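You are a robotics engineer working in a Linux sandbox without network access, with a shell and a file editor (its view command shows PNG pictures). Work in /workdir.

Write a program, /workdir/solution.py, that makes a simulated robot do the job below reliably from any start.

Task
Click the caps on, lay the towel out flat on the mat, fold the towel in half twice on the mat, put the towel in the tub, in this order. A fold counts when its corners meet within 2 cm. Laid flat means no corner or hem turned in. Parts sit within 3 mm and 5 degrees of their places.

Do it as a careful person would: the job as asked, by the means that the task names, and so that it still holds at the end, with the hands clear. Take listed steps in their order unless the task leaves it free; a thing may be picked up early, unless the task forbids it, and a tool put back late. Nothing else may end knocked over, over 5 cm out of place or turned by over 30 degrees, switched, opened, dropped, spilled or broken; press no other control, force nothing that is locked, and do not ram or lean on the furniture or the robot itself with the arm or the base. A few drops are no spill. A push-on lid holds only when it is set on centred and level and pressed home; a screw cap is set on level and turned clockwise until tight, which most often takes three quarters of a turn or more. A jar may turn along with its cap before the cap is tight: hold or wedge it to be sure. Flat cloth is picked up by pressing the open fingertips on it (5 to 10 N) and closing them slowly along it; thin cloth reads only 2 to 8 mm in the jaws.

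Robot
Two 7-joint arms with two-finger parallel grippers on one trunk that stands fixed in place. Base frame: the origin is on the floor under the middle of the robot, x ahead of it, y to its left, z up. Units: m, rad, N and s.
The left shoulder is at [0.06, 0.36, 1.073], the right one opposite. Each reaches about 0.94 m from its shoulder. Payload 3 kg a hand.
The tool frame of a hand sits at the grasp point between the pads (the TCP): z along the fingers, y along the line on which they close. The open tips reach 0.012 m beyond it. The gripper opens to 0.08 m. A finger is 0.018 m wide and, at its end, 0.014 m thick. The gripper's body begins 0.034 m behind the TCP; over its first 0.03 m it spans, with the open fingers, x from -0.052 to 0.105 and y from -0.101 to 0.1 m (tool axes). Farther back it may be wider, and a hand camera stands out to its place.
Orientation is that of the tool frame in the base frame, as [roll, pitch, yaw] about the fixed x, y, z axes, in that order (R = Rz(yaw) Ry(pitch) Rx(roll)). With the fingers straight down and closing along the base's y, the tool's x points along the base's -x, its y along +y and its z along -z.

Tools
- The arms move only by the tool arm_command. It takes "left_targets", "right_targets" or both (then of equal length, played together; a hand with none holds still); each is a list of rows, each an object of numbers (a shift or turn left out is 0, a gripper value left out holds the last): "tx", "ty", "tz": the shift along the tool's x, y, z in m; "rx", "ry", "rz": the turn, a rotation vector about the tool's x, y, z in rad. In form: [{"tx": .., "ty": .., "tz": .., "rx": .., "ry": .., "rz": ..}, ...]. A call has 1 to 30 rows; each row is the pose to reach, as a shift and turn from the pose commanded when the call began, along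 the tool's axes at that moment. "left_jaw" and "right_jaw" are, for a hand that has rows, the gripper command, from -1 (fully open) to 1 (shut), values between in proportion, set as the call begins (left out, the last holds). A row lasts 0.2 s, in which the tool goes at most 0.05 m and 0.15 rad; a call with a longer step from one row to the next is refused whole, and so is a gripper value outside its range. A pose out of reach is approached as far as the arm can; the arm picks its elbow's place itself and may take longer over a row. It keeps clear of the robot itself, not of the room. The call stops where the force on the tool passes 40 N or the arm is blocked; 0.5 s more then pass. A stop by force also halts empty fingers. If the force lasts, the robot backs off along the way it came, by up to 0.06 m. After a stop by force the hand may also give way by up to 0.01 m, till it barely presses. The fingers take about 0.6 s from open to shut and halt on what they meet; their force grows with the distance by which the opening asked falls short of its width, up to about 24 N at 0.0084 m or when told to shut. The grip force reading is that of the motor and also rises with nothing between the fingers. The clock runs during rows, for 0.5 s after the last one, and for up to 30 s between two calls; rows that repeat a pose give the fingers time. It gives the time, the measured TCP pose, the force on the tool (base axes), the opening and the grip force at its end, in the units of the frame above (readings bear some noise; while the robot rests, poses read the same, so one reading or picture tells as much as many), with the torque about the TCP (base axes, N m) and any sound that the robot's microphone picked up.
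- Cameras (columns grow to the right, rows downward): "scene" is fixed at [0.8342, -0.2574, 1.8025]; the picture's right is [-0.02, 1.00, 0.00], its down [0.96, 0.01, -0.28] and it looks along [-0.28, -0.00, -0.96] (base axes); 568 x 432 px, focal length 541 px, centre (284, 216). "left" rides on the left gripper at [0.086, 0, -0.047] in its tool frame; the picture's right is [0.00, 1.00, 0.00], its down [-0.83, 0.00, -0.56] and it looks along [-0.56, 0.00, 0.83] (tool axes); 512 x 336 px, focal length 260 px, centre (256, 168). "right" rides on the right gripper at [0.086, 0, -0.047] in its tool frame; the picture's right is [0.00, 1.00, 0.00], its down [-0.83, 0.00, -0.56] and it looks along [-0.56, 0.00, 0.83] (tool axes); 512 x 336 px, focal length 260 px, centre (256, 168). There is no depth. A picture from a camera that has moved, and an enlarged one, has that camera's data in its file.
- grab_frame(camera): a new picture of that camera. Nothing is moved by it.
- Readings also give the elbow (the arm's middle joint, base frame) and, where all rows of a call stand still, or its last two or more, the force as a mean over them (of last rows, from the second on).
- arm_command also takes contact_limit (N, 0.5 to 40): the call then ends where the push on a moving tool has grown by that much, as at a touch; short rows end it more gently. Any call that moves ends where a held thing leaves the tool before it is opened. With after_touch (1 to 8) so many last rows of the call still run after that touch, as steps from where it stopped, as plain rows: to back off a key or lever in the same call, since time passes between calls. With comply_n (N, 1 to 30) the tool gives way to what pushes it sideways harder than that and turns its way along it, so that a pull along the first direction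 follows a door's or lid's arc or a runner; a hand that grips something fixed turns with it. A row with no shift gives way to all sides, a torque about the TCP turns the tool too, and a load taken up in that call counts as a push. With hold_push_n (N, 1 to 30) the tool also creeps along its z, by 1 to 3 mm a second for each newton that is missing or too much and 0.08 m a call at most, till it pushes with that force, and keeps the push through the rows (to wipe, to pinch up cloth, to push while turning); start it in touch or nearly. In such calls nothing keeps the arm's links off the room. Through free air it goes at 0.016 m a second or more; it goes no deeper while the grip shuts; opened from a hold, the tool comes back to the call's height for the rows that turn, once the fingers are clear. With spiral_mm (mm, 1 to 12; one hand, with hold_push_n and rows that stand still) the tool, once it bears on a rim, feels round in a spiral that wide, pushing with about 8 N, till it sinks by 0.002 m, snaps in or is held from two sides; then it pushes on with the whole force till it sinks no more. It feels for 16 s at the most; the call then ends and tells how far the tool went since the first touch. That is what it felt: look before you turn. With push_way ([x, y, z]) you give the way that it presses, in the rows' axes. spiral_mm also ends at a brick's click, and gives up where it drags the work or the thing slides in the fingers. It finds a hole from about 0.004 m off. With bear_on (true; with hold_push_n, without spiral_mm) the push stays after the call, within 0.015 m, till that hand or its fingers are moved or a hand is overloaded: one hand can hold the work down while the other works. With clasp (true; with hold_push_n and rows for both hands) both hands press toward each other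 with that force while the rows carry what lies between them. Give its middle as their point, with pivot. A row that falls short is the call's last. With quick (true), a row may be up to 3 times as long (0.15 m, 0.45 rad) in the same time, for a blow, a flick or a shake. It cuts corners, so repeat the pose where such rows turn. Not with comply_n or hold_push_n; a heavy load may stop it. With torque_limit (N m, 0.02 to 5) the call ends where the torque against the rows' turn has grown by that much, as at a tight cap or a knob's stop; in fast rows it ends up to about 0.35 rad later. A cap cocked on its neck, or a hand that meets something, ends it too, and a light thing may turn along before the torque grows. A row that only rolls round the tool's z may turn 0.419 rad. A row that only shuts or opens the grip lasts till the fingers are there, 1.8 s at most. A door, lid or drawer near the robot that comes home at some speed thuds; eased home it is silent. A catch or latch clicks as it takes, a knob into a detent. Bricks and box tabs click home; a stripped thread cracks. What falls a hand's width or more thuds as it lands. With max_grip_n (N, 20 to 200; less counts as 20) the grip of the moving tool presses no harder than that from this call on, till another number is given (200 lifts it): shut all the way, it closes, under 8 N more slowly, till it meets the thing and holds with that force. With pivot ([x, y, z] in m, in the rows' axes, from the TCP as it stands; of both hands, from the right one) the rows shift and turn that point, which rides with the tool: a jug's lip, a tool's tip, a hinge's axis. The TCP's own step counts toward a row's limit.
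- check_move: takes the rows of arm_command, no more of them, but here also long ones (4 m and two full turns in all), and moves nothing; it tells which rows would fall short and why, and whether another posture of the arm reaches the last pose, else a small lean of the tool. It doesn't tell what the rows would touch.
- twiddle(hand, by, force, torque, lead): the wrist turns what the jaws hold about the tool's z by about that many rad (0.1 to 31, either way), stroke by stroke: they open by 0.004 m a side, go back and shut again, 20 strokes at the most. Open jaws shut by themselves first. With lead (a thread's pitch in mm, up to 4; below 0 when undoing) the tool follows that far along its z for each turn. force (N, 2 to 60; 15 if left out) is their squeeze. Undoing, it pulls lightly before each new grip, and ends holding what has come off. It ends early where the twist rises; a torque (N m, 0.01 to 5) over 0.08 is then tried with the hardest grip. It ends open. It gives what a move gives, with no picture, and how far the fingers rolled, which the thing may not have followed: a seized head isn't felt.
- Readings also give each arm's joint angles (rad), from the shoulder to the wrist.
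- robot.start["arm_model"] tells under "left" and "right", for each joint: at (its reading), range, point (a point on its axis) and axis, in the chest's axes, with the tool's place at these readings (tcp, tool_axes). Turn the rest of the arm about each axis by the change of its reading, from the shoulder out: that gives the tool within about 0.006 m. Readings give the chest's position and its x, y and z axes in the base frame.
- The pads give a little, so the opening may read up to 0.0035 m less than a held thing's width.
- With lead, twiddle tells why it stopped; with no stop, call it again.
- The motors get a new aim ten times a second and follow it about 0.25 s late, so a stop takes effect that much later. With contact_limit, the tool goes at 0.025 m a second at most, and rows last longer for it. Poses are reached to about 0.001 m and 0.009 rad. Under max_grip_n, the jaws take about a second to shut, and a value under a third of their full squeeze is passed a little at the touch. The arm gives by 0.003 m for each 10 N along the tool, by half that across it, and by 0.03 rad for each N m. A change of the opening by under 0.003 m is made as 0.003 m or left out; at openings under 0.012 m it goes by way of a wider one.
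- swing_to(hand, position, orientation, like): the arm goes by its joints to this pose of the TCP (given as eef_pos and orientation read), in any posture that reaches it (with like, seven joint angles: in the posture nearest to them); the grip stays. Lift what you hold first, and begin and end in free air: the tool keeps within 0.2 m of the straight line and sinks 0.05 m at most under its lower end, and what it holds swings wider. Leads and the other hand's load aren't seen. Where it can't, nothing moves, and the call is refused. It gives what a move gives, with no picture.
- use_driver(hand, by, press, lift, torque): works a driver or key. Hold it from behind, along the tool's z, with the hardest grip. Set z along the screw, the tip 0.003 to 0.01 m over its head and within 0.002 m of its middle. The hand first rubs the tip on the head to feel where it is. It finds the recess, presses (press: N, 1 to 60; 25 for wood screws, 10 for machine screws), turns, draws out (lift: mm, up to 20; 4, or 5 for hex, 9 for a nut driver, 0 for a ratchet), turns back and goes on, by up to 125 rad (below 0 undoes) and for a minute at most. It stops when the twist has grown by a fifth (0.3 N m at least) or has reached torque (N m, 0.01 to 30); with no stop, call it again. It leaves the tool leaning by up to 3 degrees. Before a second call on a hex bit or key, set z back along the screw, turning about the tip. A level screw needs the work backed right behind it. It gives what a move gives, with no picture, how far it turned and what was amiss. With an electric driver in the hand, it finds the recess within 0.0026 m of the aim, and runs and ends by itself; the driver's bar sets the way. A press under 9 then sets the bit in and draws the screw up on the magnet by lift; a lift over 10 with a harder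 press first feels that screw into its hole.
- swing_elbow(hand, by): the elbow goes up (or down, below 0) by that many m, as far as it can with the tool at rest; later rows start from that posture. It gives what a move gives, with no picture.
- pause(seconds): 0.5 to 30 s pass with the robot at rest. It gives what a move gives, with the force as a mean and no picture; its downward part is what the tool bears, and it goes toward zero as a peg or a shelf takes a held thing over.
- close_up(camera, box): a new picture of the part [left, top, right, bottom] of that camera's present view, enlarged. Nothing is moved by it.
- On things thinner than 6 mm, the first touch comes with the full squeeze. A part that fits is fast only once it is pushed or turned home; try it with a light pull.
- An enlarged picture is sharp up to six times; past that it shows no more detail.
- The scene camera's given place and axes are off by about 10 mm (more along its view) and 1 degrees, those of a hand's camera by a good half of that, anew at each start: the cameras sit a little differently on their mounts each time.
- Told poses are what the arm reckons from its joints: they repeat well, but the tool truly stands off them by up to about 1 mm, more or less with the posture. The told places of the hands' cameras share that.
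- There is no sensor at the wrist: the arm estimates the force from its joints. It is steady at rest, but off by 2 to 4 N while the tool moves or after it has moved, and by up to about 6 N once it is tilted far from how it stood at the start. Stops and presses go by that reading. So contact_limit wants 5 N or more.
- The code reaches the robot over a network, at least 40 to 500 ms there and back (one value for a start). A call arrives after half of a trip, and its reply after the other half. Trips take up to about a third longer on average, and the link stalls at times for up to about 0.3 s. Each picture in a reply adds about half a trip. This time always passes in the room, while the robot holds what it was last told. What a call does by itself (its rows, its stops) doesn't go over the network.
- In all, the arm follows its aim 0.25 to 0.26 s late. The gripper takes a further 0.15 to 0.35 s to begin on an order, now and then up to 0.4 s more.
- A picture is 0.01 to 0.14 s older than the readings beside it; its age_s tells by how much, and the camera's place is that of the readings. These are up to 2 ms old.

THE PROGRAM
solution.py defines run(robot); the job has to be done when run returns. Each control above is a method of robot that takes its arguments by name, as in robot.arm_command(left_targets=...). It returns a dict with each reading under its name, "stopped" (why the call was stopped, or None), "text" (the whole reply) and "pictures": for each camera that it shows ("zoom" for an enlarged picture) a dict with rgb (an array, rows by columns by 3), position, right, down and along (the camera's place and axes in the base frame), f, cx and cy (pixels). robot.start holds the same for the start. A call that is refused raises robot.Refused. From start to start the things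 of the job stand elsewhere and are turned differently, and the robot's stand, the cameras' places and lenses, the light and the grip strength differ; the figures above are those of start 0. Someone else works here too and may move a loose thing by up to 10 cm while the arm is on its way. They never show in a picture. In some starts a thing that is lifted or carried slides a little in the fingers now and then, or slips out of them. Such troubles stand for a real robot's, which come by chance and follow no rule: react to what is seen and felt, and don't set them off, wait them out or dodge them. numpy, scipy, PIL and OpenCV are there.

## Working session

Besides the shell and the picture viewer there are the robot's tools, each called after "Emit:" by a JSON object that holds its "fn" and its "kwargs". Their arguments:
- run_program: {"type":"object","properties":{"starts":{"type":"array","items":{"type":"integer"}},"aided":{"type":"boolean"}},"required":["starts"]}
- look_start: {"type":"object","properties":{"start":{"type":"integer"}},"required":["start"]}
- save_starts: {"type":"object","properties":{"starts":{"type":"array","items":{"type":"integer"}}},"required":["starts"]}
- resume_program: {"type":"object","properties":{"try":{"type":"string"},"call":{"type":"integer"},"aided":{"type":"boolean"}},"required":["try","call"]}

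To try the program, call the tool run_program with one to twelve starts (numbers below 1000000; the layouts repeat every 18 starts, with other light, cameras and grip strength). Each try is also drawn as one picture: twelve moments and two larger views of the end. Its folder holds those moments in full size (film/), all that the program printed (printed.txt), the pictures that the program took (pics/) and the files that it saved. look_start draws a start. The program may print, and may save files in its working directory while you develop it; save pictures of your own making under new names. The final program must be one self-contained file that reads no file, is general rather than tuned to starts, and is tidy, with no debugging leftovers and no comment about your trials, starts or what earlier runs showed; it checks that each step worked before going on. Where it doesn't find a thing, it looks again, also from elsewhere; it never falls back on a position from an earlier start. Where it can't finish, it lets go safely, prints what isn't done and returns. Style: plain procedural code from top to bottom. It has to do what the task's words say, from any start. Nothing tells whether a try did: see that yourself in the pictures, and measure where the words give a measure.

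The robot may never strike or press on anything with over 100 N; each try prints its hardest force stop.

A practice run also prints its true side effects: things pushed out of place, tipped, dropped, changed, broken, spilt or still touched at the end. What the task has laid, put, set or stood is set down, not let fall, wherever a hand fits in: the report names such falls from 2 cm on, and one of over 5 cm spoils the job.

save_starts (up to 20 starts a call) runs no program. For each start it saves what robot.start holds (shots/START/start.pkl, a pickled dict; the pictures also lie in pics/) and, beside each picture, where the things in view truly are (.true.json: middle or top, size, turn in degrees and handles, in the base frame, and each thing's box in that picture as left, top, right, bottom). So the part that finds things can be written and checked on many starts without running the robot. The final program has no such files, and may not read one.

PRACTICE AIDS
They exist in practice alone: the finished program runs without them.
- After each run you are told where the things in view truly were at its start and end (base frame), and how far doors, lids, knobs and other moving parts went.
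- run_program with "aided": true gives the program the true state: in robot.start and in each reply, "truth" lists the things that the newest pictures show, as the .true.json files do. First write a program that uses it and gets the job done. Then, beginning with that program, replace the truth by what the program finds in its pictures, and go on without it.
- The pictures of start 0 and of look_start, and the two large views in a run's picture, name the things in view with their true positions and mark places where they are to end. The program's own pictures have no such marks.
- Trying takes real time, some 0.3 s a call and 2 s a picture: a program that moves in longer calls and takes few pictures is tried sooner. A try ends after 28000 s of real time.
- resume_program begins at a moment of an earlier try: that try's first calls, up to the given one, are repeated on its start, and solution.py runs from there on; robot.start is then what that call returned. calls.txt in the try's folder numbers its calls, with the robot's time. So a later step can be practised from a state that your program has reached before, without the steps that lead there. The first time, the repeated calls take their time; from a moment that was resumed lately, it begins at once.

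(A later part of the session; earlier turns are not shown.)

```bash
cd /workdir && wc -l src/*.py dev/*.py dev/*.sh && cat src/a_base.py
```

```text
   520 src/a_base.py
   267 src/b_caps.py
   627 src/c_cloth.py
   246 src/d_fold.py
   440 dev/a_base_geo.py
   373 dev/c_cloth_v1.py
   626 dev/c_cloth_v10.py
   403 dev/c_cloth_v2.py
   461 dev/c_cloth_v3.py
   484 dev/c_cloth_v4.py
   554 dev/c_cloth_v5.py
   556 dev/c_cloth_v6.py
   556 dev/c_cloth_v7.py
   598 dev/c_cloth_v8.py
   607 dev/c_cloth_v9.py
    11 dev/cache.py
     8 dev/crop.py
     8 dev/crop2.py
   179 dev/d_fold_v1.py
   179 dev/d_fold_v2.py
   187 dev/d_fold_v3.py
   230 dev/d_fold_v4.py
   261 dev/d_fold_v5.py
   239 dev/d_fold_v6.py
   107 dev/dev.py
    16 dev/dry.py
    52 dev/e0.py
    19 dev/e1.py
    11 dev/e2.py
    30 dev/e3.py
    37 dev/e4.py
    60 dev/e5.py
    33 dev/f1.py
    29 dev/f2.py
    52 dev/fake.py
    11 dev/fl.py
    16 dev/grid.py
    12 dev/kin.py
     9 dev/lg.py
   138 dev/lib0.py
    12 dev/logp.py
    18 dev/mont.py
    17 dev/off.py
    20 dev/st.py
    18 dev/t1.py
    12 dev/t10.py
    17 dev/t11.py
    42 dev/t12.py
    14 dev/t13.py
    34 dev/t14.py
    10 dev/t15.py
     4 dev/t16.py
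    13 dev/t17.py
    24 dev/t18.py
    12 dev/t19.py
    42 dev/t2.py
    17 dev/t20.py
    29 dev/t21.py
    11 dev/t22.py
    10 dev/t23.py
     7 dev/t24.py
    13 dev/t25.py
     9 dev/t26.py
     7 dev/t27.py
    14 dev/t28.py
    12 dev/t29.py
    12 dev/t3.py
    14 dev/t30.py
    14 dev/t31.py
    15 dev/t32.py
    13 dev/t33.py
    12 dev/t4.py
    12 dev/t5.py
     8 dev/t6.py
    41 dev/t7.py
     9 dev/t8.py
    11 dev/t9.py
    14 dev/t_kin.py
    22 dev/viz.py
    24 dev/w1.py
    33 dev/w2.py
    24 dev/w3.py
    24 dev/w4.py
    37 dev/x1.py
    17 dev/x10.py
    12 dev/x11.py
    24 dev/x12.py
    26 dev/x2.py
    29 dev/x3.py
    17 dev/x4.py
    12 dev/x5.py
    33 dev/x6.py
    33 dev/x7.py
     5 dev/x8.py
    17 dev/x9.py
     6 dev/y1.py
    56 dev/y2.py
    40 dev/y3.py
    40 dev/y4.py
    66 dev/z1.py
    32 dev/z2.py
    57 dev/z3.py
    61 dev/z4.py
     9 dev/z5.py
    17 dev/z6.py
    13 dev/z7.py
    23 dev/z8.py
    35 dev/z9.py
    73 dev/zc.py
    27 dev/zm.py
     2 dev/mk.sh
     2 dev/notes.sh
 10813 total
"""Click the port caps on, lay the towel flat on the mat, fold it twice and put it in the tub.

A hand's pose is [x, y, z, yaw, lean_x, lean_y]: the TCP, the turn about the vertical (0: closing
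along y, camera on the robot's side) and how far the fingers lean toward +x and +y (rad).
"""
import itertools
from types import SimpleNamespace

import cv2
import numpy as np
from scipy.optimize import least_squares
from scipy.spatial.transform import Rotation

TABLE = 0.74
MAT_TOP = 0.741
MAT_SIDE = 0.36
TIP = 0.012                     # the fingertips reach this far beyond the TCP
SIDES = ("left", "right")
OTHER = {"left": "right", "right": "left"}
INWARD = {"left": -1, "right": 1}
CHEST = np.array([0.0, 0.0, 1.073])
SHOULDER = {side: CHEST + [0.06, -0.36 * INWARD[side], 0.0] for side in SIDES}
FINGERS_DOWN = np.diag([-1.0, 1.0, -1.0])

# The bench around the mat's middle, as boxes (x from, x to, y from, y to, top).
BENCH = np.array([
    [-2.0, 2.0, -1.0, -0.395, 3.0],         # wall
    [-0.35, 1.0, 0.555, 1.5, 0.88],         # side counter
    [-0.15, 0.6, 0.585, 1.5, 0.96],         # things on the counter
    [0.05, 0.6, 0.61, 1.5, 1.22],           # press
    [0.33, 0.7, -0.21, 0.21, 1.01],         # leaflet
    [0.22, 0.27, -0.165, -0.115, 0.815],    # filter bell
    [0.22, 0.29, -0.09, 0.06, 0.78],        # filter base
    [0.245, 0.265, -0.025, -0.005, 0.867],  # its stem
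    [0.22, 0.25, 0.085, 0.115, 0.79],       # new screen
    [0.235, 0.265, 0.145, 0.175, 0.79],     # burnt screen
    [0.26, 0.30, 0.20, 0.24, 0.751],        # screen retainer
    [0.135, 0.225, -0.33, -0.21, 0.77],     # scrap tray
])

W = SimpleNamespace()           # the robot, its last readings and what has been found so far


class Unfinished(Exception):
    """A step could not be done."""


# ---------------------------------------------------------------- geometry

def unit(v):
    v = np.asarray(v, float)
    return v / max(np.linalg.norm(v), 1e-9)


def heading(v):
    return float(np.arctan2(v[1], v[0]))


def toward(angle):
    return np.array([np.cos(angle), np.sin(angle)])


def left_of(v):
    return np.array([-v[1], v[0]])


def wrap(angle, period=2 * np.pi):
    return (angle + period / 2) % period - period / 2


def pose_at(xy, z, yaw=0.0, lean=(0.0, 0.0)):
    return np.array([xy[0], xy[1], z, yaw, lean[0], lean[1]], float)


def raised(pose, by):
    return pose + [0, 0, by, 0, 0, 0]


def axes_of(pose):
    """The tool's axes at a pose, or at each of several."""
    pose = np.asarray(pose)
    lean = Rotation.from_rotvec(pose[..., [5, 4, 3]] * [1, -1, 0])
    return (lean * Rotation.from_rotvec(pose[..., 3:4] * [0, 0, 1])).as_matrix() @ FINGERS_DOWN


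# ---------------------------------------------------------------- room for the arms

def arm_frames(side, joints):
    """For rows of joint angles: a point on each joint's axis, the axes, the TCP and the tool's axes."""
    model = W.robot.start["arm_model"][side]
    turn, shift = np.tile(np.eye(3), (len(joints), 1, 1)), np.tile(CHEST, (len(joints), 1))
    points, axes = [], []
    for angle, point, axis in zip((joints - model["at"]).T, model["point"], model["axis"]):
        points.append(turn @ point + shift)
        axes.append(turn @ axis)
        cross = np.cross(np.eye(3), axis)
        angle = angle[:, None, None]
        turn = turn @ (np.eye(3) + np.sin(angle) * cross + (1 - np.cos(angle)) * (cross @ cross))
        shift = points[-1] - turn @ point
    return (np.stack(points, 1), np.stack(axes, 1), turn @ model["tcp"] + shift,
            turn @ np.transpose(model["tool_axes"]))


def posture(side, poses, tuck=0.0):
    """Joint angles for poses, with the elbow up and `tuck` m inward, and how far each falls short."""
    poses = np.atleast_2d(poses)
    wanted, limits = axes_of(poses), np.array(W.robot.start["arm_model"][side]["range"])
    out = poses[:, :2] - 0.207 * wanted[:, :2, 2] - SHOULDER[side][:2]
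    bearing = np.arctan2(out[:, 1], out[:, 0])
    inward = INWARD[side] * np.c_[-np.sin(bearing), np.cos(bearing), 0 * bearing]
    joints = np.tile([8 * tuck, 0.4, -8 * tuck, 2.0, 0.0, 0.8, 0.0], (len(poses), 1))
    joints[:, 0] += INWARD[side] * bearing
    joints[:, 6] += INWARD[side] * (bearing - poses[:, 3])
    easy = np.diag([0, 0, 0.002, 0, 0.004, 0, 0])
    for _ in range(16):
        points, axes, tcp, tool = arm_frames(side, joints)
        miss = np.c_[poses[:, :3] - tcp, 0.15 * np.cross(tool, wanted, axis=1).sum(2)]
        elbow = np.cross(axes, points[:, 3:4] - points) @ inward[..., None] * (np.arange(7) < 3)[:, None]
        slopes = np.concatenate([np.cross(axes, tcp[:, None] - points), 0.3 * axes, 0.06 * elbow,
                                 np.broadcast_to(easy, (len(poses), 7, 7))], 2)
        errors = np.c_[miss, 0.06 * (tuck - ((points[:, 3] - SHOULDER[side]) * inward).sum(1)), -joints @ easy]
        change = np.linalg.solve(slopes @ slopes.transpose(0, 2, 1) + 2e-5 * np.eye(7), slopes @ errors[..., None])[..., 0]
        joints = joints + change / np.maximum(1, abs(change).max(1, keepdims=True) / 0.4)
        joints = np.clip(joints, limits[:, 0] + [0.1, 0.1, 0.1, 0.55, 0.1, 0.1, 0.1], limits[:, 1] - 0.06)
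    return joints, np.linalg.norm(miss, axis=1)


def followed(side, joints, start, end):
    """The postures that the arm passes on a straight way, and how far it falls short at the end."""
    limits = np.array(W.robot.start["arm_model"][side]["range"])
    steps = 2 + int(np.linalg.norm(end[:3] - start[:3]) / 0.02 + np.linalg.norm(end[3:] - start[3:]) / 0.1)
    poses, path = np.linspace(start, end, steps), []
    for position, wanted in zip(poses[:, :3], axes_of(poses)):
        for _ in range(3):
            points, axes, tcp, tool = (part[0] for part in arm_frames(side, joints[None]))
            miss = np.r_[position - tcp, 0.5 * np.cross(tool, wanted, axis=0).sum(1)]
            free = (joints > limits[:, 0]) & (joints < limits[:, 1])
            slopes = np.c_[np.cross(axes, tcp - points), axes] * np.where(free, 1, 0.1)[:, None]
            change = slopes @ np.linalg.solve(slopes.T @ slopes + 1e-4 * np.eye(6), miss)
            joints = np.clip(joints + change * np.where(free, 1, 0.1), limits[:, 0], limits[:, 1])
        path.append(joints)
    return np.array(path), float(np.linalg.norm(miss * [1, 1, 1, 0.2, 0.2, 0.2]))


def hand_balls(gap):
    """Balls (x, y, z, radius) in tool axes that cover the hand; the last six are the fingers."""
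    balls = [(x, y, z, 0.008) for x in (-0.018, 0.018) for y in np.linspace(-0.093, 0.093, 11)
             for z in (-0.042, -0.09)]
    balls += [(-0.044, y, z, 0.008) for y in (-0.01, 0.01) for z in (-0.046, -0.07)]
    balls += [(0.09, 0, -0.054, 0.02), (0.055, 0, -0.068, 0.012), (0, 0, -0.13, 0.048)]
    balls += [(0, way * (gap / 2 + out), z, 0.009) for way in (-1, 1)
              for out, z in ((0.006, 0.002), (0.008, -0.012), (0.016, -0.027))]
    return np.array(balls)


def arm_balls(side, joints, gap):
    """For rows of joint angles, the centres and radii of balls that cover the links and the hand."""
    points, axes, tcp, tool = arm_frames(side, joints)
    elbow, wrist, forearm, along = points[:, 3], points[:, 5], INWARD[side] * axes[:, 4], tool[..., 2]
    across = -INWARD[side] * np.cross(along, tcp - wrist) / 0.088
    links = [(tcp - 0.207 * along, 0.05), (tcp - 0.257 * along, 0.048), (wrist, 0.06),
             (wrist + 0.075 * across, 0.055), (wrist - 0.12 * forearm + 0.07 * across, 0.04),
             (wrist - 0.24 * forearm, 0.065), (elbow + 0.065 * axes[:, 3], 0.065),
             (elbow - 0.065 * axes[:, 3], 0.065)]
    hand = hand_balls(gap)
    centres = np.concatenate([np.stack([centre for centre, _ in links], 1),
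                              tcp[:, None] + hand[:, :3] @ tool.transpose(0, 2, 1)], 1)
    return centres, np.r_[[radius + 0.01 for _, radius in links], hand[:, 3]]


def box_gap(centres, radii, boxes):
    """For each set of balls, the least distance to boxes that stand up from the floor."""
    p = centres[..., None, :]
    d = np.stack([np.maximum(boxes[:, 0] - p[..., 0], p[..., 0] - boxes[:, 1]),
                  np.maximum(boxes[:, 2] - p[..., 1], p[..., 1] - boxes[:, 3]),
                  p[..., 2] - boxes[:, 4]], -1)
    outside = np.linalg.norm(np.maximum(d, 0), axis=-1) + np.minimum(d.max(-1), 0)
    return (outside - radii[:, None]).min((-1, -2))


def clearance(side, joints, gap=0.0, things=None):
    """For rows of joint angles, the arm's least distance from the bench and the things on it."""
    centres, radii = arm_balls(side, joints, gap)
    gaps = [box_gap(centres - [*W.mat, 0], radii, BENCH), (centres[..., 2] - radii)[:, :-6].min(1) - TABLE + 0.004]
    for middle, yaw, boxes in W.things.values() if things is None else things:
        turn = Rotation.from_rotvec([0, 0, yaw]).as_matrix()
        gaps.append(box_gap((centres - [*middle, 0]) @ turn, radii, boxes))
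    return np.min(gaps, 0)


def room(side, poses, gap=0.0, things=None, tuck=0.0):
    """The clearance at each pose; below zero also where the pose is out of reach."""
    joints, miss = posture(side, poses, tuck)
    return np.where(miss < 0.001, clearance(side, joints, gap, things), -0.01 - miss)


def room_between(joints):
    """The least distance between the two arms, for rows of joint angles ({side: rows})."""
    (a, a_radii), (b, b_radii) = (arm_balls(side, np.atleast_2d(joints[side]), 0.05) for side in SIDES)
    return (np.linalg.norm(a[:, :, None] - b[:, None], axis=-1) - a_radii[:, None] - b_radii).min((1, 2))


def way_room(ways, starts):
    """The least room that the arms have on their ways ({side: poses}) from postures ({side: joints})."""
    paths, space = {side: joints_of(side) for side in SIDES}, 0.012
    for side, way in ways.items():
        path = [starts[side][None]]
        for start, end in zip(way, way[1:]):
            leg, miss = followed(side, path[-1][-1], start, end)
            path.append(leg[np.linspace(0, len(leg) - 1, 7, dtype=int)[1:]])
            space = min(space, 0.012 - 3 * max(miss - 0.002, 0))
        paths[side] = np.vstack(path)
        space = min(space, clearance(side, paths[side], 0.03).min())
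    return min(space, room_between(paths).min())


def within_reach(side, pose):
    """The pose, leaned away from the shoulder or toward it as far as is needed to reach it."""
    distance = np.linalg.norm(pose[:3] - SHOULDER[side])
    if 0.37 < distance < 0.55:
        return pose
    out = unit(pose[:2] - SHOULDER[side][:2]) * (1.2 if distance > 0.5 else -0.5)
    leaned = pose + np.outer(np.linspace(0, 1, 25), [0, 0, 0, 0, *out])
    return leaned[np.maximum(posture(side, leaned)[1], 0.0008).argmin()]


# ---------------------------------------------------------------- motion

def call(control, **arguments):
    reply = getattr(W.robot, control)(**arguments)
    W.now.update(reply)
    W.snaps += "snap" in reply.get("heard", "")
    return reply


def measured(side):
    axes = Rotation.from_euler("xyz", W.now[side + "_orientation"]).as_matrix()
    return np.array(W.now[side + "_eef_pos"]), axes


def joints_of(side):
    return np.array(W.now[side + "_joint angles"])


def pose_of(side):
    position, axes = measured(side)
    lean = unit(axes[:2, 2]) * np.arccos(np.clip(-axes[2, 2], -1, 1))
    upright = axes_of(pose_at((0, 0), 0, 0, lean)) @ FINGERS_DOWN
    yaw = heading(-(upright.T @ axes)[:, 0])
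    guess = heading(position - SHOULDER[side]) - INWARD[side] * joints_of(side)[6]
    return np.array([*position, guess + wrap(yaw - guess), *lean])


def opening(side):
    return W.now[side + "_finger_gap"]


def jaw_value(gap):
    return float(np.clip(1 - gap / 0.04, -1, 1))


def row_to(origin, pose):
    position, axes = origin
    shift = axes.T @ (pose[:3] - position)
    turn = Rotation.from_matrix(axes.T @ axes_of(pose)).as_rotvec()
    return dict(zip(("tx", "ty", "tz", "rx", "ry", "rz"), map(float, (*shift, *turn))))


def move(ways, step=0.045, gaps=None, rest=0, **options):
    """Take hands through their poses together ({side: poses}); returns why it stopped, if it did."""
    ways = {side: np.vstack([pose_of(side), poses]) for side, poses in ways.items()}
    legs = np.diff(np.stack(list(ways.values())), axis=1)
    cost = np.maximum(np.linalg.norm(legs[..., :3], axis=-1) / step,
                      np.linalg.norm(legs[..., 3:], axis=-1) / 0.13).max(0) + 1e-6
    knots = np.r_[0, np.cumsum(cost)]
    times = np.linspace(0, knots[-1], int(np.ceil(knots[-1])) + 1)[1:]
    times = np.r_[times, [knots[-1]] * rest]
    paths = {side: np.stack([np.interp(times, knots, column) for column in way.T], 1)
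             for side, way in ways.items()}
    origins = {side: measured(side) for side in ways}
    options.update({side + "_jaw": jaw_value(gap) for side, gap in (gaps or {}).items()})
    for first in range(0, len(times), 30):
        part = {side: path[first:first + 30] for side, path in paths.items()}
        rows = {side + "_targets": [row_to(origins[side], pose) for pose in part[side]] for side in ways}
        stopped = call("arm_command", **rows, **options)["stopped"]
        if stopped:
            return stopped
        origins = {side: (part[side][-1, :3], axes_of(part[side][-1])) for side in ways}
    return None


def stand(sides, rows=1, gap=None, **options):
    """Keep hands where they are for some rows, with a new opening if one is given."""
    for side in sides:
        options[side + "_targets"] = [{"tz": 0.0}] * rows
        if gap is not None:
            options[side + "_jaw"] = jaw_value(gap)
    return call("arm_command", **options)


def swing(side, pose, joints):
    """Take a hand to a pose by its joints, so that the arm ends in a known posture; if need be, a little further out first."""
    for out in (0.0, 0.04, 0.08):
        aim = within_reach(side, pose + pose_at((out, 0.0), 0.0)) if out else pose
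        angles = Rotation.from_matrix(axes_of(aim)).as_euler("xyz")
        try:
            call("swing_to", hand=side, position=aim[:3].tolist(), orientation=angles.tolist(), like=joints.tolist())
        except W.robot.Refused as e:
            say('REFUSED', out, e)
            continue
        if not out:
            return
        break
    move({side: pose})


def travel(side, goal, gap=None, height=0.90, tuck=0.0, above=0.0):
    """Take a hand to a pose, or to a point `above` it, by a way that is clear of the room and the other arm."""
    here, hover, ways = pose_of(side), raised(goal, above), []
    arrived = followed(side, posture(side, goal, tuck)[0][0], goal, hover)[0][-1]
    for lift, inset in ((0, 0), (0, 0.05), (0.03, 0.05), (0.03, 0.1), (0.08, 0.1), (0.15, 0.15)):
        ends, legs, short = [], [], 0.0
        for pose, joints in ((here, joints_of(side)), (hover, arrived)):
            end = pose.copy()
            if end[2] < height + lift + 0.03 * bool(inset):
                end[:3] = *(end[:2] + inset * unit(W.mat + [-0.05, 0] - end[:2])), max(end[2], height + lift)
                end = within_reach(side, end)
            leg, miss = followed(side, joints, pose, end)
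            ends, legs, short = ends + [end], legs + [leg], max(short, miss - 0.002)
        path = np.vstack([legs[0][1:], np.linspace(legs[0][-1], legs[1][-1], 16), legs[1][:0:-1]])
        crossing = slice(len(legs[0]), len(legs[0]) + 14)
        space = min(clearance(side, path[crossing], 0.06).min(), clearance(side, path).min() + 0.012, 0.012,
                    room_between({side: path, OTHER[side]: joints_of(OTHER[side])}).min() + 0.02) - 3 * short
        ways.append((space, ends, legs[1][-1]))
        if space == 0.012:
            break
    space, ends, joints = max(ways, key=lambda way: way[0])
    if space < 0.008: say('tight way', space)
    if np.linalg.norm(ends[0] - here) > 0.005:
        move({side: ends[0]})
    swing(side, ends[1], joints)
    if gap is not None or np.linalg.norm(ends[1] - hover) > 0.001:
        move({side: hover}, gaps=None if gap is None else {side: gap})


def parking(side):
    """A pose from which the arm hides nothing on the mat and leaves the other arm its room."""
    if side == "left":
        return pose_at((0.38, W.mat[1] + 0.56), 1.08, -np.pi / 2)
    return pose_at((0.44, min(W.mat[1] - 0.22, -0.37)), 1.02)


def holds_cloth(side):
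    return 0.0011 < opening(side) < 0.022


def park(*sides):
    """Take hands out of the way, unless they hold the towel."""
    for side in sides:
        if not holds_cloth(side) and np.linalg.norm(pose_of(side)[:3] - parking(side)[:3]) > 0.01:
            travel(side, parking(side))


# ---------------------------------------------------------------- cameras

def colour_cast(rgb):
    """The tint that a camera gives to the grey things which fill most of its view."""
    pixels = cv2.blur(rgb.astype(np.float32), (5, 5))[::4, ::4].reshape(-1, 3)
    pixels = pixels[(pixels.min(1) > 50) & (pixels.max(1) < 245)]
    tints, cast = pixels / pixels.mean(1, keepdims=True), np.ones(3, np.float32)
    for spread in (0.16, 0.08, 0.04):
        grey = abs(tints - cast).max(1) < spread
        if grey.sum() > 100:
            cast = np.median(tints[grey], 0)
    return cast


def corrected(picture, camera, error=None):
    """A picture with its camera's true place, from the error of the mount (turn, shift)."""
    error = W.error[camera] if error is None else error
    axes = np.stack([picture["right"], picture["down"], picture["along"]], 1)
    return SimpleNamespace(rgb=picture["rgb"], told=picture, camera=camera, f=picture["f"],
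                           centre=np.array([picture["cx"], picture["cy"]]) - 0.5,
                           eye=picture["position"] + axes @ error[3:],
                           axes=axes @ cv2.Rodrigues(np.array(error[:3], float))[0])


def look(camera):
    return corrected(call("grab_frame", camera=camera)["pictures"][camera], camera)


def expected_view(side, position, axes):
    """The camera of a hand whose tool is at this position, with these axes."""
    start = W.robot.start
    view = corrected(start["pictures"][side], side)
    turn = axes @ Rotation.from_euler("xyz", start[side + "_orientation"]).as_matrix().T
    view.eye, view.axes = position + turn @ (view.eye - start[side + "_eef_pos"]), turn @ view.axes
    return view


def close_look(camera, points, margin):
    """An enlarged picture of the part of a hand camera's view that holds the points."""
    view = expected_view(camera, *measured(camera))
    pixels, size = project(view, points), np.array(view.rgb.shape[1::-1])
    low = np.clip(pixels.min(0) - margin, 0, size - 40)
    high = np.clip(pixels.max(0) + margin, low + 40, size)
    reply = call("close_up", camera=camera, box=[int(v) for v in (*low, *high)])
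    return corrected(reply["pictures"]["zoom"], camera)


def project(view, points):
    local = (np.asarray(points, float) - view.eye) @ view.axes
    return view.centre + view.f * local[..., :2] / np.maximum(local[..., 2:], 1e-3)


def on_plane(view, pixels, z):
    flat = (np.asarray(pixels, float) - view.centre) / view.f
    rays = np.concatenate([flat, np.ones_like(flat[..., :1])], -1) @ view.axes.T
    return view.eye[:2] + rays[..., :2] * (z - view.eye[2]) / np.minimum(rays[..., 2:], -1e-3)


def from_above(view, image, corner, size, z, cell):
    """An image of the view laid onto the plane at z: rows run along x, columns along y."""
    x, y = np.meshgrid(*(corner[i] + np.arange(0, size[i], cell) for i in (0, 1)), indexing="ij")
    pixels = project(view, np.stack([x, y, np.full_like(x, z)], -1)).astype(np.float32)
    return cv2.remap(image, pixels[..., 0], pixels[..., 1], cv2.INTER_LINEAR)


def channels(view):
    smooth = cv2.GaussianBlur(view.rgb.astype(np.float32), (0, 0), 0.7) / W.cast[view.camera]
    return smooth[..., 0], smooth[..., 1], smooth[..., 2]


def contours_of(mask, least=0):
    found = cv2.findContours(mask.astype(np.uint8), cv2.RETR_EXTERNAL, cv2.CHAIN_APPROX_NONE)[0]
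    return sorted((c[:, 0] for c in found if cv2.contourArea(c) > least), key=cv2.contourArea, reverse=True)


def looking(side, target, yaw, distance, slant):
    """The pose from which the hand's camera sees a point, looking `slant` off the vertical."""
    pose = pose_at(target, 0, yaw, (slant - 0.597) * toward(yaw))
    sight = np.r_[np.sin(slant) * toward(yaw), -np.cos(slant)]
    pose[:3] = np.r_[target[:2], TABLE] - distance * sight - axes_of(pose) @ [0.086, 0, -0.047]
    return within_reach(side, pose)


# ---------------------------------------------------------------- the mat, and the cameras' true places

def greenness(view):
    r, g, b = channels(view)
    return np.where(g > 0.93 * b, (g - r) / (g + r + 10), 0).astype(np.float32)


def rough_mat(views):
    """The middle of the square that holds the most green, or None."""
    corner, cell = np.array([0.1, -1.0]), 0.004
    green = np.max([from_above(view, greenness(view), corner, (1.0, 1.6), MAT_TOP, cell) > 0.16
                    for view in views], 0)
    cover = cv2.blur(green.astype(np.float32), (int(MAT_SIDE / cell),) * 2, borderType=cv2.BORDER_CONSTANT)
    if cover.max() < 0.4:
        return None
    return corner + cell * np.argwhere(cover > cover.max() - 0.01).mean(0)


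def mat_edge(view):
    """Pixels on the outline of the mat."""
    r, g, _ = channels(view)
    excess = (g - r) * cv2.dilate(np.uint8(greenness(view) > 0.16), np.ones((5, 5)))
    plateau = cv2.dilate(cv2.blur(excess, (3, 3)), np.ones((9, 9)))
    outline = contours_of(cv2.resize(excess - 0.5 * plateau, None, fx=2, fy=2) > 0)[0][::6] / 2 - 0.25
    inside = (outline > 2).all(1) & (outline < np.array(view.rgb.shape[1::-1]) - 3).all(1)
    return outline[inside]


def fit_cameras(views):
    """Fit the mat's place, the hand cameras' mounts and the blur of edges to the mat's outline."""
    edges = [(SIDES.index(view.camera), view.told, mat_edge(view)) for view in views]

    def misfit(x):
        parts = [x[2:3] / 0.002, x[3:15] / np.tile([0.02] * 3 + [0.01] * 3, 2) * 0.3]
        for index, told, pixels in edges:
            view = corrected(told, SIDES[index], x[3 + 6 * index:9 + 6 * index])
            points = on_plane(view, pixels, MAT_TOP)
            local = (points - x[:2]) @ np.array([toward(x[2]), left_of(toward(x[2]))]).T
            distance = np.hypot(np.linalg.norm(points - view.eye[:2], axis=1), view.eye[2] - MAT_TOP)
            parts.append((abs(local).max(1) - MAT_SIDE / 2) * view.f / distance + 100 * x[15])
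        return np.concatenate(parts)

    x = np.r_[W.mat, 0, W.error["left"], W.error["right"], 0.005]
    for scale in (10, 3, 1, 0.5):
        x = least_squares(misfit, x, loss="cauchy", f_scale=scale, x_scale=0.01, max_nfev=25).x
    W.mat, W.error["left"], W.error["right"] = x[:2], x[3:9], x[9:15]
    return np.mean(abs(misfit(x)) < 1)


def find_mat():
    views = [corrected(W.robot.start["pictures"][name], name) for name in W.error]
    W.mat = rough_mat(views)
    if W.mat is None:
        move({side: pose_at((0.42, SHOULDER[side][1] * 0.9), 1.12) for side in SIDES})
        W.mat = rough_mat([look(name) for name in W.error])
    if W.mat is None:
        raise Unfinished("the mat was not found")
    sights = {"left": [((-0.05, 0.06), -1.5, 0.40), ((-0.08, 0.08), -0.8, 0.36), ((-0.13, 0.14), 0.3, 0.2)],
              "right": [((-0.05, -0.03), 0.0, 0.42), ((-0.10, 0.02), 1.2, 0.30), ((-0.12, -0.13), -1.2, 0.2)]}
    views = []
    for side in SIDES:
        park(OTHER[side])
        for offset, yaw, distance in sights[side]:
            travel(side, looking(side, W.mat + offset, yaw, distance, 0.5))
            views.append(look(side))
    if fit_cameras(views) < 0.5:
        raise Unfinished("the mat's outline does not fit the pictures")


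def begin(robot):
    W.robot, W.now, W.things, W.twist, W.snaps = robot, dict(robot.start), {}, {}, 0
    W.leading, W.at_tip = 0, {}
    W.error = {name: np.zeros(6) for name in ("scene", *SIDES)}
    W.cast = {name: colour_cast(robot.start["pictures"][name]["rgb"]) for name in W.error}
```

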